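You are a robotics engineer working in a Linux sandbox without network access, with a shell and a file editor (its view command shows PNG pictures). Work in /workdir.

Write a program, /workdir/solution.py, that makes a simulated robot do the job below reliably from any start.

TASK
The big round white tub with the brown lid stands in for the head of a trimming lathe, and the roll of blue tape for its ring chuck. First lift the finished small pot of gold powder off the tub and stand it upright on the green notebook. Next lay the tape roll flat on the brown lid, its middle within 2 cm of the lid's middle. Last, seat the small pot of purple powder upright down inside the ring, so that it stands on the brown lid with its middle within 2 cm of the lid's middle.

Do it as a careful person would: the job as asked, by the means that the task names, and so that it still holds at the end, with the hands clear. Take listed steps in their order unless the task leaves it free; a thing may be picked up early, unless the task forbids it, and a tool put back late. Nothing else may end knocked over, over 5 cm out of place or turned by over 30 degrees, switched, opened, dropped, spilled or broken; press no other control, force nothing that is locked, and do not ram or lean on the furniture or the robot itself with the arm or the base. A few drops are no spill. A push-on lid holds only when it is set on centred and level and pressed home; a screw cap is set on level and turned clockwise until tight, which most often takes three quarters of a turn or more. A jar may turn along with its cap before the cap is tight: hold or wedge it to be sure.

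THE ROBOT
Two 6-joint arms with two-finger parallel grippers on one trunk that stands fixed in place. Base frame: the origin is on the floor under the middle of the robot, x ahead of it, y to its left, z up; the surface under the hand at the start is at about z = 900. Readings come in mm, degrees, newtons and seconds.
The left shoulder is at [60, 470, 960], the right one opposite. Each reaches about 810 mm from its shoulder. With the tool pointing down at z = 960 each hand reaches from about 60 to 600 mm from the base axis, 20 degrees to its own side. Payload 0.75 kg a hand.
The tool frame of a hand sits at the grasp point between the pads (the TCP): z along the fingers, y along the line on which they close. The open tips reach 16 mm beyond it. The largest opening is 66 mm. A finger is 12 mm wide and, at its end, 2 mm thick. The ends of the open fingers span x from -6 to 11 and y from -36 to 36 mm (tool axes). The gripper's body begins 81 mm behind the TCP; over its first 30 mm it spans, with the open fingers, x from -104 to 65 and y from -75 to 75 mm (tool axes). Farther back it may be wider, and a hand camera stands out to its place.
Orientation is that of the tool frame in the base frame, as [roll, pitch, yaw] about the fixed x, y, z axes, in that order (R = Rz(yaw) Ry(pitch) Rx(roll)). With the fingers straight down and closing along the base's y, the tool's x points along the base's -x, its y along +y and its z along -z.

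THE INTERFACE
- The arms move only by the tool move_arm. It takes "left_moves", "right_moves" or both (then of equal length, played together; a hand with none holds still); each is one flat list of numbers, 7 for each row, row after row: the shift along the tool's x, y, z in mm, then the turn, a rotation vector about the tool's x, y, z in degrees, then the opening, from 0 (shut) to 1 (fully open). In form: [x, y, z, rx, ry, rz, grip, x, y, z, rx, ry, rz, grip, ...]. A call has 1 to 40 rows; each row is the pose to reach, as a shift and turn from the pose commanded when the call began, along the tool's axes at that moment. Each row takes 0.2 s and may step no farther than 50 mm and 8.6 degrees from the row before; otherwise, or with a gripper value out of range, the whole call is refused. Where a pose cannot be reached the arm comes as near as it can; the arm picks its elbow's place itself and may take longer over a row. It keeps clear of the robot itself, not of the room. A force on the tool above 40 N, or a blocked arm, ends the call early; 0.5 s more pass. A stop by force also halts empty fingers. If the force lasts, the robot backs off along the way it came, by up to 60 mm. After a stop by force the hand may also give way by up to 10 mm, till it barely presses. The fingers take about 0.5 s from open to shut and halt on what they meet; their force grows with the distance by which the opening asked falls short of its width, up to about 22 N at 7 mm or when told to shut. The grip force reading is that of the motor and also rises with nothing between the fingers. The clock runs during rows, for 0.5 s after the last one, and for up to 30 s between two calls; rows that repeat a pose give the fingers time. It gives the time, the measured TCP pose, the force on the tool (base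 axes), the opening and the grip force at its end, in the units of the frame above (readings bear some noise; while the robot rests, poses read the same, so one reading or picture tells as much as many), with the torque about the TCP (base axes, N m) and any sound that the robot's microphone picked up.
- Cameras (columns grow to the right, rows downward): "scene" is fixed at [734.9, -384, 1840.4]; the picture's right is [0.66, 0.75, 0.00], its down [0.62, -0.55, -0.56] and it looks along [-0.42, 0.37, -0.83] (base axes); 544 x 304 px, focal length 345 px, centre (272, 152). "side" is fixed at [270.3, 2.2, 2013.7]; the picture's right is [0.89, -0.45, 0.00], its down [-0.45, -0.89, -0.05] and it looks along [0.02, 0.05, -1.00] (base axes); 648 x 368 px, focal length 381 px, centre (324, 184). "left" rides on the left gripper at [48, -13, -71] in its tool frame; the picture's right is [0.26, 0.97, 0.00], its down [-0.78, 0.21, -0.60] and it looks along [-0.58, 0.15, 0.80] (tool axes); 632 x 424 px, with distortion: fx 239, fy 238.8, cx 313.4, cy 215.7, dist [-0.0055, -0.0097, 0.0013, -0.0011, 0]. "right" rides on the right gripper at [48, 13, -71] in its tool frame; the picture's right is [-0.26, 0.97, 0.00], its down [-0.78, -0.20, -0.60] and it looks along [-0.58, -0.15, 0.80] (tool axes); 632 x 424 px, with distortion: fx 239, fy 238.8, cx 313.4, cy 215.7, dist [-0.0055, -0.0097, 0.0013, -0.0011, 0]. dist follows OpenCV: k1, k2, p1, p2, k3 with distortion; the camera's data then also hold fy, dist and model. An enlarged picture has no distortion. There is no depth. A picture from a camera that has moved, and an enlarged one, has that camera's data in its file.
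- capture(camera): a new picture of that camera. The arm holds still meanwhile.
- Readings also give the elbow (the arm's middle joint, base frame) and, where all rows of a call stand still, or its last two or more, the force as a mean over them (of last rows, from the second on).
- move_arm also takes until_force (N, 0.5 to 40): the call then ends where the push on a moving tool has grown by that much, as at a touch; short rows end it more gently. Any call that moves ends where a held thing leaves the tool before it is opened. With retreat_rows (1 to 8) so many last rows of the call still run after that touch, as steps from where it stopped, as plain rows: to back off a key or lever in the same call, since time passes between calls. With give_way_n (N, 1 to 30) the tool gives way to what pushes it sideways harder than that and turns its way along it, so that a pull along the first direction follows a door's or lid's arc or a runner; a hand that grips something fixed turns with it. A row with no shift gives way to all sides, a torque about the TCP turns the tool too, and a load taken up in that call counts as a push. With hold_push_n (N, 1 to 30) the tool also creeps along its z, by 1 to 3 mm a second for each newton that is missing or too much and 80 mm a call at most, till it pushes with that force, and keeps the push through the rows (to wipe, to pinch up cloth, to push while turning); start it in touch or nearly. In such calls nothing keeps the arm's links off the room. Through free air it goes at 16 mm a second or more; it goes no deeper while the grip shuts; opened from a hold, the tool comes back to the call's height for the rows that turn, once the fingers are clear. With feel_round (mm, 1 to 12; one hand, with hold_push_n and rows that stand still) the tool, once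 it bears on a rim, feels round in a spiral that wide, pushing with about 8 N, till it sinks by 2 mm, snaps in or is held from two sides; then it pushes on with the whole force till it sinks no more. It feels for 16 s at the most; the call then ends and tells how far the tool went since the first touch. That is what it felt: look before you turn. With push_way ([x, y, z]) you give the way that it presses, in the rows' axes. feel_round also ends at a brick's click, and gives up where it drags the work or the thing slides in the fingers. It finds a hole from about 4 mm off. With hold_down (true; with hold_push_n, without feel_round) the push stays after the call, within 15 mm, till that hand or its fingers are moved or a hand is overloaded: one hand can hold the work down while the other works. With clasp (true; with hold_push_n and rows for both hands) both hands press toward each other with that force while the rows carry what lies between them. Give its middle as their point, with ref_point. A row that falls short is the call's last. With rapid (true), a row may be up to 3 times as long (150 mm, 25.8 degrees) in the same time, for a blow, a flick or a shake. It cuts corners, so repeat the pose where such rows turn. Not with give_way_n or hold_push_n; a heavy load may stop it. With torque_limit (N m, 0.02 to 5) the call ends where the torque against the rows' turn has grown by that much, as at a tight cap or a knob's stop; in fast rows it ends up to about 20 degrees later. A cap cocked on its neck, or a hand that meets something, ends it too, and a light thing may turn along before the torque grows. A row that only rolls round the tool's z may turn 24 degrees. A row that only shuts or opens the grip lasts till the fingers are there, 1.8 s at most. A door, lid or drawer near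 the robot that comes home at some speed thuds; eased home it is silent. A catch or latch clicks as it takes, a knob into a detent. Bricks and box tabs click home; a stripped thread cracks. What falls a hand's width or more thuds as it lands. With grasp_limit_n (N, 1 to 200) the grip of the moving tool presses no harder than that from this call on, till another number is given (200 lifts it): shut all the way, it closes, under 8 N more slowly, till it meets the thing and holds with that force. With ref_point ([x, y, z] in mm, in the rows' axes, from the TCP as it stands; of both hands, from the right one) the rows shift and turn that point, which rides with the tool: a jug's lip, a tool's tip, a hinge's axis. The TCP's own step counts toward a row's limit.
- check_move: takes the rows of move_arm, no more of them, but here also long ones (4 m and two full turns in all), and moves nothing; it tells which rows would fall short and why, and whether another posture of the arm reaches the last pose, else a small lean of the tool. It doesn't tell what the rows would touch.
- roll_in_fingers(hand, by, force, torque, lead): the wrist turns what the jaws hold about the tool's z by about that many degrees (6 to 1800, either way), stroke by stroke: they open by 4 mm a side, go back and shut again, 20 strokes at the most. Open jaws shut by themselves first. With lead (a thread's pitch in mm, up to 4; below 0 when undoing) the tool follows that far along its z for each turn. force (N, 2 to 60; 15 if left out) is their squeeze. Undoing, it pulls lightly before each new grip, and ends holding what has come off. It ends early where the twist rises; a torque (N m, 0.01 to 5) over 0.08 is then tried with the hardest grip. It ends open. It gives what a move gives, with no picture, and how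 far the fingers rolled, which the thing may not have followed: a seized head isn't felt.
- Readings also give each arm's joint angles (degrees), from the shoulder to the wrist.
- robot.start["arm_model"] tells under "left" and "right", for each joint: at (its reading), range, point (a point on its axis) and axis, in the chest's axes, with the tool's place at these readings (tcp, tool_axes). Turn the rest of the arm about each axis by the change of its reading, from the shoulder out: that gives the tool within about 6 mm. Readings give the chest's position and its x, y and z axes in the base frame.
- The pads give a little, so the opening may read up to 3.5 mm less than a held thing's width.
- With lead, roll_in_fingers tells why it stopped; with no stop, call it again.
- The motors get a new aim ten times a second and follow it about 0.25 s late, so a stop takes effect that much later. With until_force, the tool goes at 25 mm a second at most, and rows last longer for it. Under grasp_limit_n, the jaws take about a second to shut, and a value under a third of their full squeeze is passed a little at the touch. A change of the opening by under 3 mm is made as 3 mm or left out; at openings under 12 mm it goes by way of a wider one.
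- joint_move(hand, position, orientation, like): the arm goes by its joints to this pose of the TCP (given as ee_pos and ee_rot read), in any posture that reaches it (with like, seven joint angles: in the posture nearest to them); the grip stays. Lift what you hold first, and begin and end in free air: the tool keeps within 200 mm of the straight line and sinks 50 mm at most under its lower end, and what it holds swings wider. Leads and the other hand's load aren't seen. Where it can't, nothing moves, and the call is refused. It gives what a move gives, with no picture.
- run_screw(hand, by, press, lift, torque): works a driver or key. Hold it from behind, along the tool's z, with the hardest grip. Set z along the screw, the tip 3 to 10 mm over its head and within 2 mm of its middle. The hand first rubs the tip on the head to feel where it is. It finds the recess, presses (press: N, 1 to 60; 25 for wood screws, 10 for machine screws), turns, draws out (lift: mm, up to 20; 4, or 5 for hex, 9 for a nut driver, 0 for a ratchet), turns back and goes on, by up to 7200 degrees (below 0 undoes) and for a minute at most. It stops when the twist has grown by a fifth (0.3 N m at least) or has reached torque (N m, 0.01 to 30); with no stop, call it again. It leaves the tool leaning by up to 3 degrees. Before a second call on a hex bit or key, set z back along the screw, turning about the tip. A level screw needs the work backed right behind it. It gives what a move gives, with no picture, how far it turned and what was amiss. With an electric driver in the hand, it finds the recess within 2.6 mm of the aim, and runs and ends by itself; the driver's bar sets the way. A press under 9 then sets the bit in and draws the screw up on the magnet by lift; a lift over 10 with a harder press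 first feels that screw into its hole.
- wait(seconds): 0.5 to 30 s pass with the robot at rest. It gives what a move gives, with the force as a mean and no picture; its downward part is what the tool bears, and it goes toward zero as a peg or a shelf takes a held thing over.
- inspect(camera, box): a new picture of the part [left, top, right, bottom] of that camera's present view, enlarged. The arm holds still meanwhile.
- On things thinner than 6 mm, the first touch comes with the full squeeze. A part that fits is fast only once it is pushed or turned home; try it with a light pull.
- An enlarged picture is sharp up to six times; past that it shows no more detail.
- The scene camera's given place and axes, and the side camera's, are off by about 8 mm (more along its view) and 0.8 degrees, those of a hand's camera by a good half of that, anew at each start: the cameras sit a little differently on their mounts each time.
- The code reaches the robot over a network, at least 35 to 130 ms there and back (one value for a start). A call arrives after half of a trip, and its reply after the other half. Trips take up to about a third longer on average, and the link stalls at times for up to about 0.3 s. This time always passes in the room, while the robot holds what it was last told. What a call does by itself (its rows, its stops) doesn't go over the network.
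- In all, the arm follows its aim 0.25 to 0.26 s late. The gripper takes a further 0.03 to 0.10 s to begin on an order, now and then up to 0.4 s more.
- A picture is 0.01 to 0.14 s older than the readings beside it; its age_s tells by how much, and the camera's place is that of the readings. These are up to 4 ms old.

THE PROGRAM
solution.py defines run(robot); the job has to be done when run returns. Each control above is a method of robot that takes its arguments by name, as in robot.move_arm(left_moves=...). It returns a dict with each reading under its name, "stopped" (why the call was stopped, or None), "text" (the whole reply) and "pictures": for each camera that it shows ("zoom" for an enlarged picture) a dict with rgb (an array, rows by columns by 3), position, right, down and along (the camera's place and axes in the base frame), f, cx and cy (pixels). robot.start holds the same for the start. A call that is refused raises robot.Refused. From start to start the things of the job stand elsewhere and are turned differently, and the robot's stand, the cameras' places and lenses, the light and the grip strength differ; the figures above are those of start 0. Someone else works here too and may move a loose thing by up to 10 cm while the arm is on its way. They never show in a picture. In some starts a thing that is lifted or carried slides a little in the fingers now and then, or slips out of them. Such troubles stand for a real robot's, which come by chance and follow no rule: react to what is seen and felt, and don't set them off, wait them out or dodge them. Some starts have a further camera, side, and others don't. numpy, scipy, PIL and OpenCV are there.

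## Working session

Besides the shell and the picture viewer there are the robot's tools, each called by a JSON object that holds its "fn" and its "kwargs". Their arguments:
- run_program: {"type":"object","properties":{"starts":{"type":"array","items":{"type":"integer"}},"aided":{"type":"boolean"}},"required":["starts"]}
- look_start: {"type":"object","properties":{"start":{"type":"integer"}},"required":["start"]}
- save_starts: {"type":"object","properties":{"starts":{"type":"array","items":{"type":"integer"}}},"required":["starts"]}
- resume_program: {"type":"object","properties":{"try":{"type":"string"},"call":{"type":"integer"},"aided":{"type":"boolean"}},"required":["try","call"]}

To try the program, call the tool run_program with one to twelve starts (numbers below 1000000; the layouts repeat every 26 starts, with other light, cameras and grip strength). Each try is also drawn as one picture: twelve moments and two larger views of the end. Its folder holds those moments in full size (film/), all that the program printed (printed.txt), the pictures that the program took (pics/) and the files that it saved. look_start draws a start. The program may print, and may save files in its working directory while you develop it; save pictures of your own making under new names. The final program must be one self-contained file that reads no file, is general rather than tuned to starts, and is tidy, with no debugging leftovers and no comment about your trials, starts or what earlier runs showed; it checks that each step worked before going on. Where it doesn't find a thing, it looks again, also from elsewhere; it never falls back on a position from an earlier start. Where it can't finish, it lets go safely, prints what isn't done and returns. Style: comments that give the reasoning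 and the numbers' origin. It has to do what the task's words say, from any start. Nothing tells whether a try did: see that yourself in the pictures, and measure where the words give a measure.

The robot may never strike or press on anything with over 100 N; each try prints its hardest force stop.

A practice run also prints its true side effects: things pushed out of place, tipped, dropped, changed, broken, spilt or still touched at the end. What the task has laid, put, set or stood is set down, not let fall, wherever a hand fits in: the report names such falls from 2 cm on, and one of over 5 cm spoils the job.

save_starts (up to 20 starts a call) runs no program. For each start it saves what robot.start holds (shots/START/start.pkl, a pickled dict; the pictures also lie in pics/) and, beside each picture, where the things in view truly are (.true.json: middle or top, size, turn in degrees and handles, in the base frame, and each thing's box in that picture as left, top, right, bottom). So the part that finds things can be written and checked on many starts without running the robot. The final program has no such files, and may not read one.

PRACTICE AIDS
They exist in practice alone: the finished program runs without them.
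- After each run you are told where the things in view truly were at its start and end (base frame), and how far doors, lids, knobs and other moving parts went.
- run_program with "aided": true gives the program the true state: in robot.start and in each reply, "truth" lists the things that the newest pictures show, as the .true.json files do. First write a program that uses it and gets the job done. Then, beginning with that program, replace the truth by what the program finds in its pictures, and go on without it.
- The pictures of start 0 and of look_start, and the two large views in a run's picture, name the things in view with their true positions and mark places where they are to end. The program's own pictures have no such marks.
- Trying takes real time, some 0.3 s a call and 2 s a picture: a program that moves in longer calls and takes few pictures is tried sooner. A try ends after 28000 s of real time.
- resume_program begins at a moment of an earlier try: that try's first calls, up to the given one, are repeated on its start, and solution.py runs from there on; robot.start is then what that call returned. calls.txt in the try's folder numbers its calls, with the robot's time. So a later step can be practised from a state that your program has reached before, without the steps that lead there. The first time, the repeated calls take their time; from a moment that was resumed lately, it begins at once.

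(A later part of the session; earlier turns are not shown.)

{"fn": "run_program", "kwargs": {"starts": [7,23,100,101,102,103,104,105,106,107,108,109], "aided": true}}

```text
start 7: the program ran to its end; ended at 188 s after 116 calls; force stops 0; side effects: none; picture: runs/010_start7/film.png
truly, at the start (base frame, mm): small mica jar middle [410.0, 0.0, 1030.0], turned -90.0 degrees; notebook middle [400.0, -196.0, 906.0], turned 99.0 degrees; masking tape middle [431.0, 334.0, 912.0], turned 13.0 degrees; shea butter tub middle [410.0, 0.0, 955.0], turned -90.0 degrees; small mica jar middle [300.0, 120.0, 920.0], turned 90.0 degrees; jar lid middle [410.0, 0.0, 1047.0], turned -90.0 degrees; jar lid middle [300.0, 120.0, 937.0], turned 90.0 degrees; blue piping bag middle [613.0, 67.0, 914.0]
truly, at the end (base frame, mm): small mica jar middle [400.0, -190.0, 933.0], turned -102.0 degrees; notebook middle [400.0, -196.0, 906.0], turned 99.0 degrees; masking tape middle [410.0, -1.0, 1022.0], turned 38.0 degrees; shea butter tub middle [410.0, 0.0, 955.0], turned -90.0 degrees; small mica jar middle [409.0, -2.0, 1030.0], turned 93.0 degrees; jar lid middle [400.0, -190.0, 950.0], turned -102.0 degrees; teaspoon middle [430.0, -670.0, 907.0], turned -15.0 degrees; tare key middle [612.0, -499.0, 935.0], slid to -0.0 (shut 0.0, open 2.0); star nozzle middle [619.0, -310.0, 909.0], turned -163.0 degrees; spare soap raspberry middle [588.0, 664.0, 910.0], turned -50.0 degrees; silicone spatula middle [387.0, -780.0, 904.0], turned -6.0 degrees; lifting ribbon middle [690.0, 324.0, 924.0], its own corners [[717.0, 279.0, 979.0], [751.0, 306.0, 979.0], [626.0, 379.0, 900.0], [608.0, 340.0, 900.0]], 74% lying open; spare soap raspberry middle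 [580.0, 720.0, 910.0], turned -90.0 degrees
truly, parts that move: tare key slides from 0 (shut) to 2 (open) mm: -0 at the start, -0 to -0 on the way, -0 at the end; top left unit drawer slides from 0 (shut) to 475 (open) mm: 0 at the start, 0 to 0 on the way, 0 at the end; yellow clip bar turns from 0 (shut) to 60 (open) degrees: 52 at the start, 52 to 52 on the way, 52 at the end
   [57] STOPPED stopped in row 9 (left hand): the held thing left the tool; the commanded pose is now the measured one
Setback: the tape roll has slipped out of the fingers.
Done.
calls 116 pics 30 clock 188.3

start 23: the program ran to its end; ended at 153 s after 98 calls; force stops 0; side effects: none; picture: runs/010_start23/film.png
truly, at the start (base frame, mm): small mica jar middle [410.0, 0.0, 1030.0], turned -90.0 degrees; notebook middle [371.0, -275.0, 906.0], turned 30.0 degrees; masking tape middle [474.0, 301.0, 912.0], turned -7.0 degrees; shea butter tub middle [410.0, 0.0, 955.0], turned -90.0 degrees; small mica jar middle [300.0, 120.0, 920.0], turned 90.0 degrees; jar lid middle [410.0, 0.0, 1047.0], turned -90.0 degrees; jar lid middle [300.0, 120.0, 937.0], turned 90.0 degrees; blue piping bag middle [613.0, 67.0, 914.0]
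truly, at the end (base frame, mm): small mica jar middle [373.0, -274.0, 933.0], turned -109.0 degrees; notebook middle [371.0, -275.0, 906.0], turned 30.0 degrees; masking tape middle [410.0, -1.0, 1022.0], turned -40.0 degrees; shea butter tub middle [410.0, 0.0, 955.0], turned -90.0 degrees; small mica jar middle [408.0, -1.0, 1030.0], turned 92.0 degrees; jar lid middle [373.0, -274.0, 950.0], turned -109.0 degrees; teaspoon middle [430.0, -670.0, 907.0], turned -15.0 degrees; tare key middle [612.0, -499.0, 935.0], slid to -0.0 (shut 0.0, open 2.0); star nozzle middle [619.0, -310.0, 909.0], turned -163.0 degrees; spare soap raspberry middle [588.0, 664.0, 910.0], turned -50.0 degrees; silicone spatula middle [387.0, -780.0, 904.0], turned -6.0 degrees; lifting ribbon middle [690.0, 324.0, 924.0], its own corners [[717.0, 279.0, 979.0], [751.0, 306.0, 979.0], [626.0, 379.0, 900.0], [608.0, 340.0, 900.0]], 74% lying open; top left unit drawer middle [467.0, 650.0, 779.0], slid to 0.0 (shut 0.0, open 475.0); spare soap raspberry middle [580.0, 720.0, 910.0], turned -90.0 degrees
truly, parts that move: tare key slides from 0 (shut) to 2 (open) mm: -0 at the start, -0 to -0 on the way, -0 at the end; top left unit drawer slides from 0 (shut) to 475 (open) mm: 0 at the start, 0 to 0 on the way, 0 at the end; yellow clip bar turns from 0 (shut) to 60 (open) degrees: 52 at the start, 52 to 52 on the way, 52 at the end
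Done.
calls 98 pics 24 clock 153.2

start 100: the program ran to its end; ended at 210 s after 117 calls; force stops 0; side effects: none; picture: runs/010_start100/film.png
truly, at the start (base frame, mm): small mica jar middle [410.0, 0.0, 1030.0], turned -90.0 degrees; notebook middle [335.0, -196.0, 906.0], turned -77.0 degrees; masking tape middle [311.0, 242.0, 912.0], turned -136.0 degrees; shea butter tub middle [410.0, 0.0, 955.0], turned -90.0 degrees; small mica jar middle [300.0, 120.0, 920.0], turned 90.0 degrees; jar lid middle [410.0, 0.0, 1047.0], turned -90.0 degrees; jar lid middle [300.0, 120.0, 937.0], turned 90.0 degrees; blue piping bag middle [613.0, 67.0, 914.0]
truly, at the end (base frame, mm): small mica jar middle [336.0, -199.0, 933.0], turned -99.0 degrees; notebook middle [335.0, -196.0, 906.0], turned -77.0 degrees; masking tape middle [411.0, 0.0, 1022.0], turned -152.0 degrees; shea butter tub middle [410.0, 0.0, 955.0], turned -90.0 degrees; small mica jar middle [411.0, 0.0, 1030.0], turned 93.0 degrees; jar lid middle [336.0, -199.0, 950.0], turned -99.0 degrees; teaspoon middle [430.0, -670.0, 907.0], turned -15.0 degrees; tare key middle [612.0, -499.0, 935.0], slid to -0.0 (shut 0.0, open 2.0); star nozzle middle [619.0, -310.0, 909.0], turned -163.0 degrees; silicone spatula middle [388.0, -780.0, 904.0], turned -6.0 degrees; lifting ribbon middle [690.0, 324.0, 924.0], its own corners [[717.0, 280.0, 979.0], [750.0, 307.0, 979.0], [626.0, 379.0, 900.0], [608.0, 341.0, 900.0]], 74% lying open
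truly, parts that move: tare key slides from 0 (shut) to 2 (open) mm: -0 at the start, -0 to -0 on the way, -0 at the end; top left unit drawer slides from 0 (shut) to 475 (open) mm: 0 at the start, 0 to 0 on the way, 0 at the end; yellow clip bar turns from 0 (shut) to 60 (open) degrees: 52 at the start, 52 to 52 on the way, 52 at the end
Setback: nowhere to be seen: purple pot.
Done.
calls 117 pics 33 clock 210.3

start 101: the program ran to its end; ended at 153 s after 97 calls; force stops 0; side effects: none; picture: runs/010_start101/film.png
truly, at the start (base frame, mm): small mica jar middle [410.0, 0.0, 1030.0], turned -90.0 degrees; notebook middle [371.0, -275.0, 906.0], turned 30.0 degrees; masking tape middle [474.0, 301.0, 912.0], turned -7.0 degrees; shea butter tub middle [410.0, 0.0, 955.0], turned -90.0 degrees; small mica jar middle [300.0, 120.0, 920.0], turned 90.0 degrees; jar lid middle [410.0, 0.0, 1047.0], turned -90.0 degrees; jar lid middle [300.0, 120.0, 937.0], turned 90.0 degrees; blue piping bag middle [613.0, 67.0, 914.0]
truly, at the end (base frame, mm): small mica jar middle [375.0, -273.0, 933.0], turned -109.0 degrees; notebook middle [371.0, -275.0, 906.0], turned 30.0 degrees; masking tape middle [410.0, -1.0, 1022.0], turned -40.0 degrees; shea butter tub middle [410.0, 0.0, 955.0], turned -90.0 degrees; small mica jar middle [410.0, 0.0, 1030.0], turned 94.0 degrees; jar lid middle [375.0, -273.0, 950.0], turned -109.0 degrees; teaspoon middle [430.0, -670.0, 907.0], turned -15.0 degrees; tare key middle [612.0, -499.0, 935.0], slid to -0.0 (shut 0.0, open 2.0); star nozzle middle [619.0, -310.0, 909.0], turned -163.0 degrees; silicone spatula middle [388.0, -780.0, 904.0], turned -6.0 degrees
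truly, parts that move: tare key slides from 0 (shut) to 2 (open) mm: -0 at the start, -0 to -0 on the way, -0 at the end; top left unit drawer slides from 0 (shut) to 475 (open) mm: 0 at the start, 0 to 0 on the way, 0 at the end; yellow clip bar turns from 0 (shut) to 60 (open) degrees: 52 at the start, 52 to 52 on the way, 52 at the end
Done.
calls 97 pics 27 clock 153.4

start 102: the program ran to its end; ended at 254 s after 172 calls; force stops 0; side effects: none; picture: runs/010_start102/film.png
truly, at the start (base frame, mm): small mica jar middle [410.0, -50.0, 1030.0], turned -90.0 degrees; notebook middle [326.0, -315.0, 906.0], turned -76.0 degrees; masking tape middle [431.0, 158.0, 912.0], turned 102.0 degrees; shea butter tub middle [410.0, -50.0, 955.0], turned -90.0 degrees; small mica jar middle [300.0, 70.0, 920.0], turned 90.0 degrees; jar lid middle [410.0, -50.0, 1047.0], turned -90.0 degrees; jar lid middle [300.0, 70.0, 937.0], turned 90.0 degrees; blue piping bag middle [613.0, 17.0, 914.0]
truly, at the end (base frame, mm): small mica jar middle [326.0, -319.0, 933.0], turned -111.0 degrees; notebook middle [326.0, -315.0, 906.0], turned -76.0 degrees; masking tape middle [412.0, -50.0, 1022.0], turned 86.0 degrees; shea butter tub middle [410.0, -50.0, 955.0], turned -90.0 degrees; small mica jar middle [412.0, -51.0, 1030.0], turned 75.0 degrees; jar lid middle [326.0, -319.0, 950.0], turned -111.0 degrees; tare key middle [612.0, -549.0, 935.0], slid to -0.0 (shut 0.0, open 2.0); spare soap raspberry middle [588.0, 614.0, 910.0], turned -50.0 degrees; star nozzle middle [619.0, -360.0, 909.0], turned -163.0 degrees; teaspoon middle [430.0, -720.0, 907.0], turned -15.0 degrees; jar lid middle [412.0, -51.0, 1047.0], turned 75.0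 degrees; spare soap raspberry middle [580.0, 670.0, 910.0], turned -90.0 degrees; top left unit drawer middle [467.0, 600.0, 779.0], slid to 0.0 (shut 0.0, open 475.0); spare soap raspberry middle [642.0, 608.0, 910.0], turned 30.0 degrees; embed tray middle [630.0, 640.0, 905.0], turned -90.0 degrees; spare soap raspberry middle [632.0, 662.0, 910.0], turned -10.0 degrees
truly, parts that move: tare key slides from 0 (shut) to 2 (open) mm: -0 at the start, -0 to -0 on the way, -0 at the end; top left unit drawer slides from 0 (shut) to 475 (open) mm: 0 at the start, 0 to 0 on the way, 0 at the end; yellow clip bar turns from 0 (shut) to 60 (open) degrees: 52 at the start, 52 to 52 on the way, 52 at the end; right bench cupboard door turns from 0 (shut) to 108 (open) degrees: 0 at the start, 0 to 0 on the way, 0 at the end; left bench cupboard door turns from 0 (shut) to 108 (open) degrees: 0 at the start, 0 to 0 on the way, 0 at the end
Setback: the tape roll doesn't go down to its place.
Setback: the tape roll doesn't go down to its place.
Setback: the tape roll doesn't go down to its place.
Done.
calls 172 pics 41 clock 253.9

start 103: the program ran to its end; ended at 180 s after 115 calls; force stops 0; side effects: none; picture: runs/010_start103/film.png
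truly, at the start (base frame, mm): small mica jar middle [410.0, 0.0, 1030.0], turned -90.0 degrees; notebook middle [360.0, -251.0, 906.0], turned -35.0 degrees; masking tape middle [334.0, 324.0, 912.0], turned -37.0 degrees; shea butter tub middle [410.0, 0.0, 955.0], turned -90.0 degrees; small mica jar middle [300.0, 120.0, 920.0], turned 90.0 degrees; jar lid middle [410.0, 0.0, 1047.0], turned -90.0 degrees; jar lid middle [300.0, 120.0, 937.0], turned 90.0 degrees; blue piping bag middle [613.0, 67.0, 914.0]; leaf nozzle middle [669.0, 217.0, 910.0], turned 67.0 degrees; soap raspberry middle [718.0, 263.0, 984.0], turned -51.0 degrees
truly, at the end (base frame, mm): small mica jar middle [364.0, -251.0, 933.0], turned -106.0 degrees; notebook middle [360.0, -251.0, 906.0], turned -35.0 degrees; masking tape middle [410.0, 1.0, 1022.0], turned -67.0 degrees; shea butter tub middle [410.0, 0.0, 955.0], turned -90.0 degrees; small mica jar middle [410.0, 2.0, 1030.0], turned 75.0 degrees; jar lid middle [364.0, -251.0, 950.0], turned -106.0 degrees; teaspoon middle [430.0, -670.0, 907.0], turned -15.0 degrees; tare key middle [612.0, -499.0, 935.0], slid to -0.0 (shut 0.0, open 2.0); star nozzle middle [619.0, -310.0, 909.0], turned -163.0 degrees; silicone spatula middle [387.0, -780.0, 904.0], turned -6.0 degrees; spare soap raspberry middle [588.0, 664.0, 910.0], turned -50.0 degrees
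truly, parts that move: tare key slides from 0 (shut) to 2 (open) mm: -0 at the start, -0 to -0 on the way, -0 at the end; top left unit drawer slides from 0 (shut) to 475 (open) mm: 0 at the start, 0 to 0 on the way, 0 at the end; yellow clip bar turns from 0 (shut) to 60 (open) degrees: 52 at the start, 52 to 52 on the way, 52 at the end; second left unit drawer slides from 0 (shut) to 475 (open) mm: 0 at the start, 0 to 0 on the way, 0 at the end; left bench cupboard door turns from 0 (shut) to 108 (open) degrees: 0 at the start, 0 to 0 on the way, 0 at the end
Done.
calls 115 pics 28 clock 180.3

start 104: the program ran to its end; ended at 170 s after 108 calls; force stops 0; side effects: none; picture: runs/010_start104/film.png
truly, at the start (base frame, mm): small mica jar middle [460.0, 50.0, 1030.0], turned -90.0 degrees; notebook middle [378.0, -197.0, 906.0], turned 14.0 degrees; masking tape middle [377.0, 348.0, 912.0], turned -137.0 degrees; shea butter tub middle [460.0, 50.0, 955.0], turned -90.0 degrees; small mica jar middle [350.0, 170.0, 920.0], turned 90.0 degrees; jar lid middle [350.0, 170.0, 937.0], turned 90.0 degrees; jar lid middle [460.0, 50.0, 1047.0], turned -90.0 degrees; teaspoon middle [480.0, -620.0, 907.0], turned -15.0 degrees; silicone spatula middle [438.0, -730.0, 904.0], turned -6.0 degrees; tare key middle [662.0, -449.0, 935.0], slid to -0.0 (shut 0.0, open 2.0)
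truly, at the end (base frame, mm): small mica jar middle [379.0, -196.0, 933.0], turned -101.0 degrees; notebook middle [378.0, -197.0, 906.0], turned 14.0 degrees; masking tape middle [461.0, 49.0, 1022.0], turned -164.0 degrees; shea butter tub middle [460.0, 50.0, 955.0], turned -90.0 degrees; small mica jar middle [462.0, 46.0, 1030.0], turned 91.0 degrees; jar lid middle [379.0, -196.0, 950.0], turned -101.0 degrees; teaspoon middle [480.0, -620.0, 907.0], turned -15.0 degrees; tare key middle [662.0, -449.0, 935.0], slid to -0.0 (shut 0.0, open 2.0); silicone spatula middle [438.0, -730.0, 904.0], turned -6.0 degrees; jar lid middle [462.0, 46.0, 1047.0], turned 91.0 degrees
truly, parts that move: tare key slides from 0 (shut) to 2 (open) mm: -0 at the start, -0 to -0 on the way, -0 at the end; yellow clip bar turns from 0 (shut) to 60 (open) degrees: 52 at the start, 52 to 52 on the way, 52 at the end; right bench cupboard door turns from 0 (shut) to 108 (open) degrees: 0 at the start, 0 to 0 on the way, 0 at the end; top left unit drawer slides from 0 (shut) to 475 (open) mm: 0 at the start, 0 to 0 on the way, 0 at the end; second left unit drawer slides from 0 (shut) to 475 (open) mm: 0 at the start, 0 to 0 on the way, 0 at the end; left bench cupboard door turns from 0 (shut) to 108 (open) degrees: 0 at the start, 0 to 0 on the way, 0 at the end
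Done.
calls 108 pics 26 clock 169.8

start 105: the program ran to its end; ended at 159 s after 97 calls; force stops 0; side effects: none; picture: runs/010_start105/film.png
truly, at the start (base frame, mm): small mica jar middle [410.0, 0.0, 1030.0], turned -90.0 degrees; notebook middle [406.0, -226.0, 906.0], turned -167.0 degrees; masking tape middle [420.0, 295.0, 912.0], turned -6.0 degrees; shea butter tub middle [410.0, 0.0, 955.0], turned -90.0 degrees; small mica jar middle [300.0, 120.0, 920.0], turned 90.0 degrees; jar lid middle [410.0, 0.0, 1047.0], turned -90.0 degrees; jar lid middle [300.0, 120.0, 937.0], turned 90.0 degrees; blue piping bag middle [613.0, 67.0, 914.0]
truly, at the end (base frame, mm): small mica jar middle [402.0, -227.0, 933.0], turned -107.0 degrees; notebook middle [406.0, -226.0, 906.0], turned -167.0 degrees; masking tape middle [410.0, 1.0, 1022.0], turned -33.0 degrees; shea butter tub middle [410.0, 0.0, 955.0], turned -90.0 degrees; small mica jar middle [412.0, 1.0, 1030.0], turned 92.0 degrees; jar lid middle [402.0, -227.0, 950.0], turned -107.0 degrees; teaspoon middle [430.0, -670.0, 907.0], turned -15.0 degrees; tare key middle [612.0, -499.0, 935.0], slid to -0.0 (shut 0.0, open 2.0); star nozzle middle [619.0, -310.0, 909.0], turned -163.0 degrees; silicone spatula middle [388.0, -780.0, 904.0], turned -6.0 degrees; lifting ribbon middle [690.0, 324.0, 924.0], its own corners [[717.0, 280.0, 979.0], [750.0, 307.0, 979.0], [626.0, 379.0, 900.0], [608.0, 341.0, 900.0]], 74% lying open; top left unit drawer middle [467.0, 650.0, 779.0], slid to 0.0 (shut 0.0, open 475.0)
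truly, parts that move: tare key slides from 0 (shut) to 2 (open) mm: -0 at the start, -0 to -0 on the way, -0 at the end; top left unit drawer slides from 0 (shut) to 475 (open) mm: 0 at the start, 0 to 0 on the way, 0 at the end; yellow clip bar turns from 0 (shut) to 60 (open) degrees: 52 at the start, 52 to 52 on the way, 52 at the end
Done.
calls 97 pics 25 clock 159.0

start 106: the program ran to its end; ended at 150 s after 95 calls; force stops 0; side effects: none; picture: runs/010_start106/film.png
truly, at the start (base frame, mm): small mica jar middle [410.0, 50.0, 1030.0], turned -90.0 degrees; notebook middle [367.0, -210.0, 906.0], turned 75.0 degrees; masking tape middle [386.0, 344.0, 912.0], turned -177.0 degrees; shea butter tub middle [410.0, 50.0, 955.0], turned -90.0 degrees; small mica jar middle [300.0, 170.0, 920.0], turned 90.0 degrees; jar lid middle [410.0, 50.0, 1047.0], turned -90.0 degrees; jar lid middle [300.0, 170.0, 937.0], turned 90.0 degrees; blue piping bag middle [613.0, 117.0, 914.0]; leaf nozzle middle [669.0, 267.0, 910.0], turned 67.0 degrees
truly, at the end (base frame, mm): small mica jar middle [368.0, -206.0, 933.0], turned -103.0 degrees; notebook middle [367.0, -210.0, 906.0], turned 75.0 degrees; masking tape middle [412.0, 50.0, 1022.0], turned 150.0 degrees; shea butter tub middle [410.0, 50.0, 955.0], turned -90.0 degrees; small mica jar middle [413.0, 50.0, 1030.0], turned 91.0 degrees; jar lid middle [368.0, -206.0, 950.0], turned -103.0 degrees; teaspoon middle [430.0, -620.0, 907.0], turned -15.0 degrees; tare key middle [612.0, -449.0, 935.0], slid to -0.0 (shut 0.0, open 2.0); silicone spatula middle [387.0, -730.0, 904.0], turned -6.0 degrees; jar lid middle [413.0, 50.0, 1047.0], turned 91.0 degrees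; star nozzle middle [619.0, -260.0, 909.0], turned -163.0 degrees; lifting ribbon middle [690.0, 374.0, 924.0], its own corners [[717.0, 329.0, 979.0], [751.0, 356.0, 979.0], [626.0, 429.0, 900.0], [608.0, 390.0, 900.0]], 74% lying open; spare soap raspberry middle [588.0, 714.0, 910.0], turned -50.0 degrees
truly, parts that move: tare key slides from 0 (shut) to 2 (open) mm: -0 at the start, -0 to -0 on the way, -0 at the end; yellow clip bar turns from 0 (shut) to 60 (open) degrees: 52 at the start, 52 to 52 on the way, 52 at the end; top left unit drawer slides from 0 (shut) to 475 (open) mm: 0 at the start, 0 to 0 on the way, 0 at the end
Done.
calls 95 pics 26 clock 150.4

start 107: the program ran to its end; ended at 201 s after 121 calls; force stops 0; side effects: none; picture: runs/010_start107/film.png
truly, at the start (base frame, mm): small mica jar middle [460.0, -50.0, 1030.0], turned -90.0 degrees; notebook middle [464.0, -220.0, 906.0], turned 92.0 degrees; masking tape middle [517.0, 112.0, 912.0], turned -98.0 degrees; shea butter tub middle [460.0, -50.0, 955.0], turned -90.0 degrees; small mica jar middle [350.0, 70.0, 920.0], turned 90.0 degrees; jar lid middle [350.0, 70.0, 937.0], turned 90.0 degrees; jar lid middle [460.0, -50.0, 1047.0], turned -90.0 degrees; blue piping bag middle [663.0, 17.0, 914.0]
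truly, at the end (base frame, mm): small mica jar middle [463.0, -217.0, 933.0], turned -105.0 degrees; notebook middle [464.0, -220.0, 906.0], turned 92.0 degrees; masking tape middle [462.0, -50.0, 1022.0], turned -112.0 degrees; shea butter tub middle [460.0, -50.0, 955.0], turned -90.0 degrees; small mica jar middle [462.0, -48.0, 1030.0], turned 77.0 degrees; jar lid middle [463.0, -217.0, 950.0], turned -105.0 degrees; teaspoon middle [480.0, -720.0, 907.0], turned -15.0 degrees; tare key middle [662.0, -549.0, 935.0], slid to -0.0 (shut 0.0, open 2.0); jar lid middle [462.0, -48.0, 1047.0], turned 77.0 degrees; star nozzle middle [669.0, -360.0, 909.0], turned -163.0 degrees; spare soap raspberry middle [638.0, 614.0, 910.0], turned -50.0 degrees
truly, parts that move: tare key slides from 0 (shut) to 2 (open) mm: -0 at the start, -0 to -0 on the way, -0 at the end; top left unit drawer slides from 0 (shut) to 475 (open) mm: 0 at the start, 0 to 0 on the way, 0 at the end; yellow clip bar turns from 0 (shut) to 60 (open) degrees: 52 at the start, 52 to 52 on the way, 52 at the end; left bench cupboard door turns from 0 (shut) to 108 (open) degrees: 0 at the start, 0 to 0 on the way, 0 at the end
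Done.
calls 121 pics 29 clock 201.3

start 108: the program ran to its end; ended at 161 s after 106 calls; force stops 0; side effects: none; picture: runs/010_start108/film.png
truly, at the start (base frame, mm): small mica jar middle [460.0, 50.0, 1030.0], turned -90.0 degrees; notebook middle [460.0, -242.0, 906.0], turned -142.0 degrees; masking tape middle [359.0, 287.0, 912.0], turned -145.0 degrees; shea butter tub middle [460.0, 50.0, 955.0], turned -90.0 degrees; small mica jar middle [350.0, 170.0, 920.0], turned 90.0 degrees; jar lid middle [350.0, 170.0, 937.0], turned 90.0 degrees; jar lid middle [460.0, 50.0, 1047.0], turned -90.0 degrees; blue piping bag middle [663.0, 117.0, 914.0]
truly, at the end (base frame, mm): small mica jar middle [457.0, -243.0, 933.0], turned -113.0 degrees; notebook middle [460.0, -242.0, 906.0], turned -142.0 degrees; masking tape middle [460.0, 50.0, 1022.0], turned -163.0 degrees; shea butter tub middle [460.0, 50.0, 955.0], turned -90.0 degrees; small mica jar middle [460.0, 50.0, 1030.0], turned 89.0 degrees; jar lid middle [457.0, -243.0, 950.0], turned -113.0 degrees; teaspoon middle [480.0, -620.0, 907.0], turned -15.0 degrees; silicone spatula middle [437.0, -730.0, 904.0], turned -6.0 degrees; tare key middle [662.0, -449.0, 935.0], slid to -0.0 (shut 0.0, open 2.0); jar lid middle [460.0, 50.0, 1047.0], turned 89.0 degrees
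truly, parts that move: tare key slides from 0 (shut) to 2 (open) mm: -0 at the start, -0 to -0 on the way, -0 at the end; yellow clip bar turns from 0 (shut) to 60 (open) degrees: 52 at the start, 52 to 52 on the way, 52 at the end; yellow clip hook turns from 0 (shut) to 20 (open) degrees: -0 at the start, -0 to -0 on the way, -0 at the end; top left unit drawer slides from 0 (shut) to 475 (open) mm: 0 at the start, 0 to 0 on the way, 0 at the end; left bench cupboard door turns from 0 (shut) to 108 (open) degrees: 0 at the start, 0 to 0 on the way, 0 at the end
Done.
calls 106 pics 28 clock 161.1

start 109: the program ran to its end; ended at 250 s after 165 calls; force stops 0; side effects: none; picture: runs/010_start109/film.png
truly, at the start (base frame, mm): small mica jar middle [410.0, 0.0, 1030.0], turned -90.0 degrees; notebook middle [387.0, -270.0, 906.0], turned 129.0 degrees; masking tape middle [378.0, 291.0, 912.0], turned 79.0 degrees; shea butter tub middle [410.0, 0.0, 955.0], turned -90.0 degrees; small mica jar middle [300.0, 120.0, 920.0], turned 90.0 degrees; jar lid middle [410.0, 0.0, 1047.0], turned -90.0 degrees; jar lid middle [300.0, 120.0, 937.0], turned 90.0 degrees; blue piping bag middle [613.0, 67.0, 914.0]
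truly, at the end (base frame, mm): small mica jar middle [386.0, -265.0, 933.0], turned -110.0 degrees; notebook middle [387.0, -270.0, 906.0], turned 129.0 degrees; masking tape middle [409.0, -2.0, 1022.0], turned 18.0 degrees; shea butter tub middle [410.0, 0.0, 955.0], turned -90.0 degrees; small mica jar middle [408.0, 2.0, 1030.0], turned 75.0 degrees; jar lid middle [386.0, -265.0, 950.0], turned -110.0 degrees; teaspoon middle [430.0, -670.0, 907.0], turned -15.0 degrees; tare key middle [612.0, -499.0, 935.0], slid to -0.0 (shut 0.0, open 2.0); star nozzle middle [619.0, -310.0, 909.0], turned -163.0 degrees; spare soap raspberry middle [588.0, 664.0, 910.0], turned -50.0 degrees; silicone spatula middle [388.0, -780.0, 904.0], turned -6.0 degrees; lifting ribbon middle [690.0, 324.0, 924.0], its own corners [[717.0, 280.0, 979.0], [750.0, 307.0, 979.0], [626.0, 379.0, 900.0], [608.0, 341.0, 900.0]], 74% lying open; top left unit drawer middle [467.0, 650.0, 779.0], slid to 0.0 (shut 0.0, open 475.0); spare soap raspberry middle [580.0, 720.0, 910.0], turned -90.0 degrees
truly, parts that move: tare key slides from 0 (shut) to 2 (open) mm: -0 at the start, -0 to -0 on the way, -0 at the end; top left unit drawer slides from 0 (shut) to 475 (open) mm: 0 at the start, 0 to 0 on the way, 0 at the end; yellow clip bar turns from 0 (shut) to 60 (open) degrees: 52 at the start, 52 to 52 on the way, 52 at the end; second left unit drawer slides from 0 (shut) to 475 (open) mm: 0 at the start, 0 to 0 on the way, 0 at the end
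Setback: the tape roll isn't where it was.
   [69] STOPPED stopped in row 8 (left hand): the held thing left the tool; the commanded pose is now the measured one
Setback: the tape roll has slipped out of the fingers.
Setback: the purple pot doesn't show where it was.
Done.
calls 165 pics 37 clock 250.2
```

```bash
cd /workdir && cat dev/tr.py; cat runs/010_start100/trace.txt | cut -c1-220
```

```text
import sys,re,glob
# context around setbacks in trace.txt, compacted
for run in sys.argv[2:]:
    for d in sorted(glob.glob(f'/workdir/runs/{run}*')):
        L=open(d+'/trace.txt').read().split('\n'); k=int(sys.argv[1])
        keep=set(range(len(L))) if k<0 else {j for i,l in enumerate(L) if l.startswith(('Setback','Trace')) for j in range(i-k,i+k)}
        if keep: print('==',d[-20:])
        for i in sorted(keep):
            if 0<=i<len(L): print(re.sub(r' +',' ',re.sub(r' tw\[.*?\]| sd\[.*?\]| rot\[.*','',L[i])).replace('[ ','[')[:220])
   lens left [-4.2 -0.2 -1.2]
   lens right [ 9.2  5.2 -7.8]
[10|p3] 29s look l [ 270.1  274.1 1176.2] tw[0.2 1.9 0.2] rise 2.8 sd[0.2 0.3 1.2] ring(3,7) tub(5,8) book(9,6) gold(5,8)
[14|p4] 37s look r [ 268.  -274.4 1174.3] tw[-0.7 -0.5 -0.5] rise 0.6 sd[0.2 0.3 1.6] ring(3,7) tub(5,8) book(-2,-1) gold(5,8)
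[17|p5] 44s look l [ 393.   130.3 1155.9] tw[0.3 2.1 0.2] rise 2.7 sd[0.2 0.4 0.8] ring(2,5) tub(4,6) book(-2,-1) gold(4,6)
[22|p6] 55s look r [ 391.  -131.4 1162.9] tw[-0.6 -0.2 -0.5] rise 1.7 sd[0.2 0.4 0.9] ring(2,5) tub(-0,4) book(-1,-0) gold(-0,4)
[25|p7] 62s look l [ 450.7  381.6 1157.7] tw[0.2 2.1 0.2] rise 4.4 sd[0.8 0.8 3.1] ring(2,5) tub(-0,4)
[27|p8] 65s look r [ 453.  -379.3 1155.7] tw[-0.8 -0.1 -0.7] rise 1.6 sd[0.7 1.  4.3] book(-1,-0)
[30|p9] 71s look l [ 230.3   58.9 1158.2] tw[0.2 1.4 0.2] rise 2.7 sd[0.3 0.6 2.1] tub(-0,4) book(-1,-0)
[34|p10] 82s look r [ 231.   -59.7 1161.4] tw[-0.7 -0.3 -0.5] rise 0.5 sd[0.2 0.5 1.7] ring(2,5) tub(-0,4) book(-1,-0)
Setback: nowhere to be seen: purple pot.
[38|p11] 90s look l [ 250.   304.9 1169.4] tw[0.1 1.8 0.1] rise 3.5 sd[0.2 0.3 1.3] ring(2,7) tub(-0,4) book(-1,-0) gold(-0,4) purple(3,6)
   plan gold: right [-1.5  0.  39. ] lean 35.0 swing 25.0
[42|p12] 100s look r [ 360.7  -23.  1148.6] tw[-0.6 -0.2 -0.5] rise 1.0 sd[0.2 0.5 0.8] ring(2,7) tub(-2,2) book(-1,-0) gold(-2,2)
[46|p13] 105s look r [ 409.     0.7 1088.3] tw[-0.7 -0.1 -0.5] rise 0.4 sd[0.3 0.5 0.3] ring(2,7) tub(-2,2) book(-1,-0) gold(-2,1)
[49|p14] 108s look r [ 406.7    0.3 1048.7] tw[-0.7 -0.1 -0.6] rise 0.6 sd[0.2 0.4 0.2] ring(2,7) tub(-2,2) book(-1,-0) gold(-3,2)
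   [50] grip 0 -> 47.9 at [ 406.     1.  1048.5]
[54|p15] 117s look r [ 302.2 -272.8 1018.2] tw[-1.1 -0.3 -0.8] rise -0.3 sd[0.5 0.7 1.3] book(-1,-2) gold*(-2,0,1;t1) load[-20.5   0.6  31.2] tilt 1.3 w47.9
[56|p16] 120s look r [ 334.3 -200.8  968.1] tw[-1.  -0.6 -0.7] rise 0.2 sd[0.4 0.4 0.3] book(-3,-0) gold*(-3,3,0;t1) load[-20.8   0.3  31.9] tilt 0.6 w47.9
[58|p17] 121s look r [ 331.4 -195.9  970.8] tw[-0.9 -0.7 -0.7] rise 0.4 sd[0.4 0.3 0.3] book(-3,-0) gold*(-2,2,1;t1) load[-20.8   0.3  31.9] tilt 0.2 w47.9
[61|p18] 125s look r [ 331.9 -197.7  958.3] tw[-1.  -0.7 -0.7] rise 0.4 sd[0.4 0.3 0.3] book(-3,-1) gold*(-3,3,1;t1) load[-20.8   0.3  31.9] tilt 0.5 w47.9
   [63] grip 66 -> 65.7 at [ 331.2 -195.7  950.8]
[66|p19] 133s look r [ 277.7 -218.9 1048.8] tw[-1.  -0.4 -0.8] rise 0.5 sd[0.4 0.4 0.9] tub(-2,2) book(-2,-1) gold(-3,1)
   plan ring: left [-2. 47. 20.] lean 32.0 swing 25.0
[71|p20] 142s look l [ 266.4  302.7 1017.9] tw[-0.   1.5  0. ] rise 1.3 sd[0.5 0.6 1. ] ring(2,6) purple(4,7)
[73|p21] 144s look l [317.8 295.2 960.9] tw[-0.1  1.5  0. ] rise 1.3 sd[0.3 0.4 0.5] ring(3,4) purple(5,6)
[75|p22] 146s look l [320.2 292.6 919.3] tw[-0.2  1.3 -0.1] rise 0.8 sd[0.2 0.2 0.3] ring(4,5)
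   [76] grip 0 -> 19.1 at [318.7 292.3 919.1]
[79|p23] 154s look l [ 336.7  -29.  1077.6] tw[0.  1.6 0. ] rise 1.2 sd[0.9 1.1 1.6] ring*(4,7,3;t2) tub(2,8) load[-10.3  45.5  16.3] tilt 1.5 w19.1
[82|p24] 158s look l [ 432.    50.1 1046.5] tw[-0.1  1.6  0. ] rise 1.8 sd[1.1 1.2 1.3] ring*(3,5,3;t1) tub(3,6) load[-10.3  45.4  16.2] tilt 0.4 w19.1
[85|p25] 160s look l [ 432.5   47.5 1035.5] tw[-0.1  1.6  0. ] rise 1.8 sd[1.1 0.9 0.8] ring*(2,5,2;t0) tub(2,5) load[-10.3  45.4  16.3] tilt 0.4 w19.1
   [87] grip 43 -> 42.9 at [ 430.8   47.2 1031.1]
[90|p26] 168s look l [ 383.4   66.2 1121.9] tw[0.2 1.8 0.1] rise 0.7 sd[0.3 0.4 0.7] ring(3,6) tub(2,7) book(-2,-1) gold(-3,1)
   plan purple: left [-1.5  0.  39. ] lean 32.0 swing 25.0
[93|p27] 173s look l [ 257.   150.9 1035.3] tw[0.2 1.6 0.2] rise -0.8 sd[0.8 0.8 2.4] book(-2,-1) purple(2,8)
[96|p28] 177s look l [302.3 128.  976.7] tw[0.2 1.8 0.2] rise -2.3 sd[1.  0.9 1.3] book(-2,-1) purple(6,6)
[100|p29] 182s look l [307.2 126.8 940.6] tw[0.2 1.6 0.2] rise 0.1 sd[1.1 1.  0.6] purple(4,5)
   [102] grip 0 -> 49.2 at [301.5 125.4 939.5]
[105|p30] 190s look l [ 392.4   85.7 1120.2] tw[0.4 1.9 0.3] rise 0.8 sd[0.3 0.6 0.8] ring(3,5) tub(2,6) book(-2,-1) purple*(2,5,-2;t0) load[-21.2   0.7  36.3] tilt 0.2 w49.2
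[107|p31] 193s look l [ 414.6    5.5 1095.6] tw[0.4 1.7 0.3] rise 0.7 sd[0.6 0.6 0.2] ring(2,6) tub(2,7) book(-2,-1) purple*(2,6,-1;t0) load[-20.7   0.   34.5] tilt 0.2 w49.2
[110|p32] 196s look l [ 412.9    7.5 1055.8] tw[0.2 1.6 0.2] rise 0.3 sd[0.2 0.4 0.1] ring(2,6) tub(2,5) book(-2,-1) purple*(2,6,-0;t1) load[-20.7  -0.   34.4] tilt 0.2 w49.2
   [112] grip 66 -> 66.0 at [ 411.9    6.6 1050. ]
[115|p33] 204s look l [ 366.5   31.4 1145.2] tw[0.2 1.8 0.2] rise 0.6 sd[0.3 0.4 0.6] ring(3,7) tub(2,7) book(-2,-1) gold(-3,1) purple(2,7)
Done.
calls 117 pics 33 clock 210.3
```

```bash
cd /workdir && cat runs/010_start102/trace.txt | cut -c1-240
```

```text
   lens left [ 1.2  0.8 -2.2]
   lens right [ 1.2 -0.5  1. ]
[10|p3] 28s look l [ 267.5  272.6 1176.7] tw[-0.5 -0.1 -0.4] rise 2.7 sd[0.2 0.3 1.9] ring(-1,-4) tub(-5,-4) book(-10,-5) gold(-5,-4) purple(-4,-3)
   plan gold: right [-1.5  0.  39. ] lean 32.0 swing 25.0
[14|p4] 38s look r [ 354.5  -78.7 1154.1] tw[1.4 1.4 0.9] rise 6.0 sd[0.2 0.7 1.1] ring(-1,-4) tub(1,-6) book(1,-9) gold(2,-6)
[18|p5] 42s look r [ 408.3  -57.1 1088.5] tw[1.4 1.3 0.9] rise 6.0 sd[0.2 0.5 0.3] ring(-1,-4) tub(0,-6) gold(1,-6)
[21|p6] 46s look r [ 407.9  -57.2 1047.7] tw[1.4 1.2 0.9] rise 5.7 sd[0.1 0.4 0.2] ring(-1,-4) tub(1,-6) gold(1,-6)
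   [24] grip 0 -> 47.3 at [ 409.6  -56.2 1047.3]
[28|p7] 58s look r [ 270.4 -389.2 1021.8] tw[1.3 1.3 0.8] rise 4.7 sd[0.5 0.7 1.5] book(0,-8) gold*(-0,-4,2;t3) load[-16.6  -0.   30.4] tilt 0.8 w47.3
[31|p8] 61s look r [ 322.4 -323.7  966.5] tw[1.7 0.7 1.1] rise 4.4 sd[0.4 0.4 0.2] book(1,-9) gold*(0,-5,2;t3) load[-16.7  -0.1  30.6] tilt 0.8 w47.3
[35|p9] 66s look r [ 322.5 -324.8  953.1] tw[1.8 0.6 1.1] rise 4.0 sd[0.4 0.3 0.2] book(1,-9) gold*(1,-6,2;t4) load[-16.6  -0.1  30.6] tilt 0.1 w47.3
   [37] grip 66 -> 66.0 at [ 327.6 -324.4  947.9]
[40|p10] 73s look r [ 270.8 -329.1 1047.3] tw[1.8 1.  1.1] rise 3.6 sd[0.5 0.5 0.9] tub(1,-6) book(2,-8) gold(1,-6)
   plan ring: left [-2. 47. 20.] lean 38.0 swing 25.0
[45|p11] 82s look l [ 382.1  208.9 1020.9] tw[-0.5 -0.4 -0.4] rise 1.9 sd[0.6 0.6 1.1] ring(-2,-2) tub(1,-6)
[48|p12] 85s look l [436.  200.9 958.7] tw[-0.5 -0.2 -0.4] rise 1.4 sd[0.4 0.5 0.6] ring(-2,-1)
[52|p13] 90s look l [435.  200.8 918.9] tw[-0.6 -0.1 -0.5] rise 1.0 sd[0.2 0.2 0.3] ring(-2,-2)
   [54] grip 0 -> 19.7 at [434.7 202.7 921.3]
[57|p14] 98s look l [ 335.9  -80.1 1078.3] tw[-0.5 -0.3 -0.4] rise 1.3 sd[0.9 0.9 1.4] ring*(2,-1,20;t15) tub(-0,-1) load[-6.3 46.4 24. ] tilt 14.0 w17.7
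[60|p15] 102s look l [ 428.7   -9.5 1059.4] tw[-0.1 -0.2 -0.2] rise 1.4 sd[0.6 0.8 1.1] ring*(-0,-1,11;t8) tub(-2,0) book(2,-8) load[-6.3 46.3 24. ] tilt 7.4 w17.7
[62|p16] 104s look l [ 425.9   -6.5 1055.8] tw[-0.2  0.1 -0.2] rise 1.6 sd[0.3 0.5 0.9] ring*(-0,-1,10;t7) tub(-2,-0) book(2,-8) load[-6.3 46.4 24. ] tilt 7.2 w17.7
   [66] go l [ 426.1   -6.5 1039.4] n=4 err[1.2 0.4 2.2] rot[-0.   0.2 -0.3] q[  57.3   32.3   52.1  -16.1   68.6 -147.3]
[67|p17] 108s look l [ 427.4   -7.7 1041.4] tw[-0.2  0.2 -0.2] rise 1.8 sd[0.3 0.3 0.8] ring*(-0,-2,11;t7) tub(-2,-0) book(2,-8) load[-5.8 46.4 23.5] tilt 7.7 w17.7
Setback: the tape roll doesn't go down to its place.
[73|p18] 116s look l [ 331.5  -78.  1074.1] tw[-0.3 -0.2 -0.3] rise 0.9 sd[0.9 0.8 1.5] ring*(1,-2,19;t14) tub(-0,-1) load[-5.8 46.6 23.5] tilt 13.8 w17.7
[76|p19] 120s look l [ 428.3   -7.4 1058.1] tw[-0.2  0.2 -0.2] rise 1.3 sd[0.4 0.5 1.1] ring*(-0,-1,10;t7) tub(-1,-0) book(2,-8) load[-5.8 46.5 23.5] tilt 7.5 w17.7
[78|p20] 121s look l [ 426.1   -7.1 1040.9] tw[-0.2  0.2 -0.2] rise 1.6 sd[0.3 0.3 0.8] ring*(-1,-1,10;t7) tub(-1,-0) book(2,-8) load[-5.8 46.5 23.4] tilt 7.1 w17.7
Setback: the tape roll doesn't go down to its place.
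[83|p21] 128s look l [ 332.2  -77.9 1074.5] tw[-0.3 -0.3 -0.3] rise 0.8 sd[0.9 0.9 1.5] ring*(2,-2,19;t14) tub(-0,-1) load[-5.8 46.7 23.6] tilt 13.7 w17.7
[86|p22] 132s look l [ 427.6   -8.6 1059.3] tw[-0.1  0.  -0.2] rise 1.4 sd[0.4 0.5 1. ] ring*(0,-1,14;t10) tub(-2,0) book(2,-8) load[-5.9 46.3 24.3] tilt 10.3 w17.0
   [93] go l [ 426.6   -6.8 1040. ] n=7 err[0.8 0.3 2.2] rot[ 0.4  0.2 -0.3] q[  57.8   30.3   56.5  -18.4   64.1 -145.5]
[94|p23] 140s look l [ 427.5   -7.9 1042.2] tw[-0.1 -0.1 -0.2] rise 1.8 sd[0.3 0.4 0.9] ring*(-0,-2,15;t10) tub(-2,-0) book(2,-8) load[-5.8 46.9 21.9] tilt 10.2 w17.3
Setback: the tape roll doesn't go down to its place.
[101|p24] 151s look l [439.3 200.  961.8] tw[-0.1 -0.1 -0.2] rise 1.8 sd[2.3 2.3 7. ] ring*(1,-3,20;t14) load[-5.7 47.2 22.1] tilt 14.2 w17.0
[103|p25] 153s look l [433.3 202.4 930.1] tw[-0.1 -0.1 -0.2] rise 1.8 sd[2.4 2.4 7.1] ring*(-2,-2,2;t1) load[-5.6 47.1 22.2] tilt 0.8 w17.0
   [105] grip 41 -> 41.1 at [434.1 204.1 925.4]
   plan ring: left [-2. 47. 20.] lean 35.0 swing 25.0
[109|p26] 162s look l [ 382.8  213.5 1022.4] tw[-0.4 -0.5 -0.4] rise 2.0 sd[0.7 0.7 1.3] ring(-3,-2) tub(-2,-0)
[112|p27] 165s look l [437.5 200.9 959. ] tw[-0.5 -0.2 -0.5] rise 1.2 sd[0.4 0.5 0.6] ring(-2,-1)
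[114|p28] 167s look l [437.1 201.9 921. ] tw[-0.5 -0.1 -0.5] rise 1.2 sd[0.2 0.2 0.3] ring(-2,-2)
   [115] grip 0 -> 19.4 at [436.5 203.2 920.7]
[119|p29] 176s look l [ 329.3  -72.1 1077.3] tw[-0.4 -0.2 -0.4] rise 0.8 sd[0.8 0.7 1.1] ring*(-1,0,3;t1) tub(-1,-2) book(2,-8) load[-12.   45.1  16.5] tilt 1.2 w19.4
[122|p30] 179s look l [ 431.7  -11.3 1047.6] tw[-0.2  0.  -0.3] rise 1.7 sd[0.3 0.4 0.9] ring*(-0,-1,15;t11) tub(-1,-0) book(2,-8) load[-6.9 46.5 24.3] tilt 10.7 w17.0
[125|p31] 182s look l [ 425.5   -8.3 1060.3] tw[-0.2  0.  -0.2] rise 1.7 sd[0.4 0.5 1. ] ring*(-1,-1,10;t7) tub(-2,-0) book(2,-8) load[-6.9 46.5 24.3] tilt 7.2 w17.0
[127|p32] 184s look l [ 426.6   -6.6 1041.7] tw[-0.1  0.  -0.2] rise 2.0 sd[0.2 0.3 0.8] ring*(-0,-1,10;t7) tub(-1,-0) book(2,-8) load[-7.  46.5 23.6] tilt 6.8 w17.0
   [129] grip 41 -> 41.1 at [ 426.2   -5.2 1042.4]
[132|p33] 191s look l [ 379.    15.8 1132.9] tw[-0.4 -0.  -0.4] rise 0.3 sd[0.2 0.3 0.6] ring(-1,-1) tub(-2,-1) book(2,-8) gold(1,-6)
   plan purple: right [-1.5  0.  39. ] lean 32.0 swing 25.0
[137|p34] 204s look r [ 252.3   28.7 1037.5] tw[1.7 0.2 1. ] rise 2.7 sd[1.2 1.6 2.3] tub(-2,-1) purple(0,-10)
[141|p35] 209s look r [298.3  57.1 981.4] tw[ 2.1 -0.2  1.3] rise 6.1 sd[1.3 1.6 1.3] purple(1,-7)
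[145|p36] 213s look r [298.8  61.1 939.1] tw[ 2.2 -0.4  1.4] rise 6.6 sd[1.4 1.6 0.5] purple(3,-8)
   [150] go r [301.8  61.5 939. ] n=5 err[-0.  -0.3 -0.9] rot[ 0.1  0.  -0.1] q[  71.6   31.    75.7  -24.5   48.5 -137.5]
   [151] grip 0 -> 47.9 at [301.5  61.4 939.3]
[156|p37] 229s look r [ 383.6 -132.1 1118.9] tw[1.8 1.2 1.1] rise 4.4 sd[0.8 0.8 1.5] ring(0,-5) tub(-1,-6) book(2,-8) purple*(1,-6,-1;t1) load[-15.9   0.1  33.3] tilt 2.0 w47.9
[160|p38] 233s look r [ 406.4  -58.7 1089.6] tw[1.7 1.  1.1] rise 4.8 sd[0.9 0.9 0.2] ring(0,-6) tub(-0,-6) purple*(1,-6,1;t1) load[-15.9   0.1  33.4] tilt 0.3 w47.9
[162|p39] 235s look r [ 407.8  -58.  1051.9] tw[1.8 1.4 1.1] rise 4.4 sd[0.6 0.6 0.1] ring(1,-6) tub(1,-5) purple*(1,-6,0;t1) load[-15.8   0.1  33.3] tilt 0.3 w47.9
   [164] grip 66 -> 66.0 at [ 412.2  -57.5 1050.3]
[167|p40] 242s look r [ 360.9  -78.5 1139.4] tw[1.7 1.3 1.1] rise 4.6 sd[0.6 0.6 0.9] ring(1,-6) tub(0,-5) book(2,-8) purple(-1,-6)
[170|p41] 250s look l [ 267.5  270.6 1174.4] tw[-0.6 -0.3 -0.5] rise 1.8 sd[0.2 0.3 1.9] ring(1,-6) tub(0,-5) book(2,-8) gold(1,-6) purple(-1,-6)
Done.
calls 172 pics 41 clock 253.9
```

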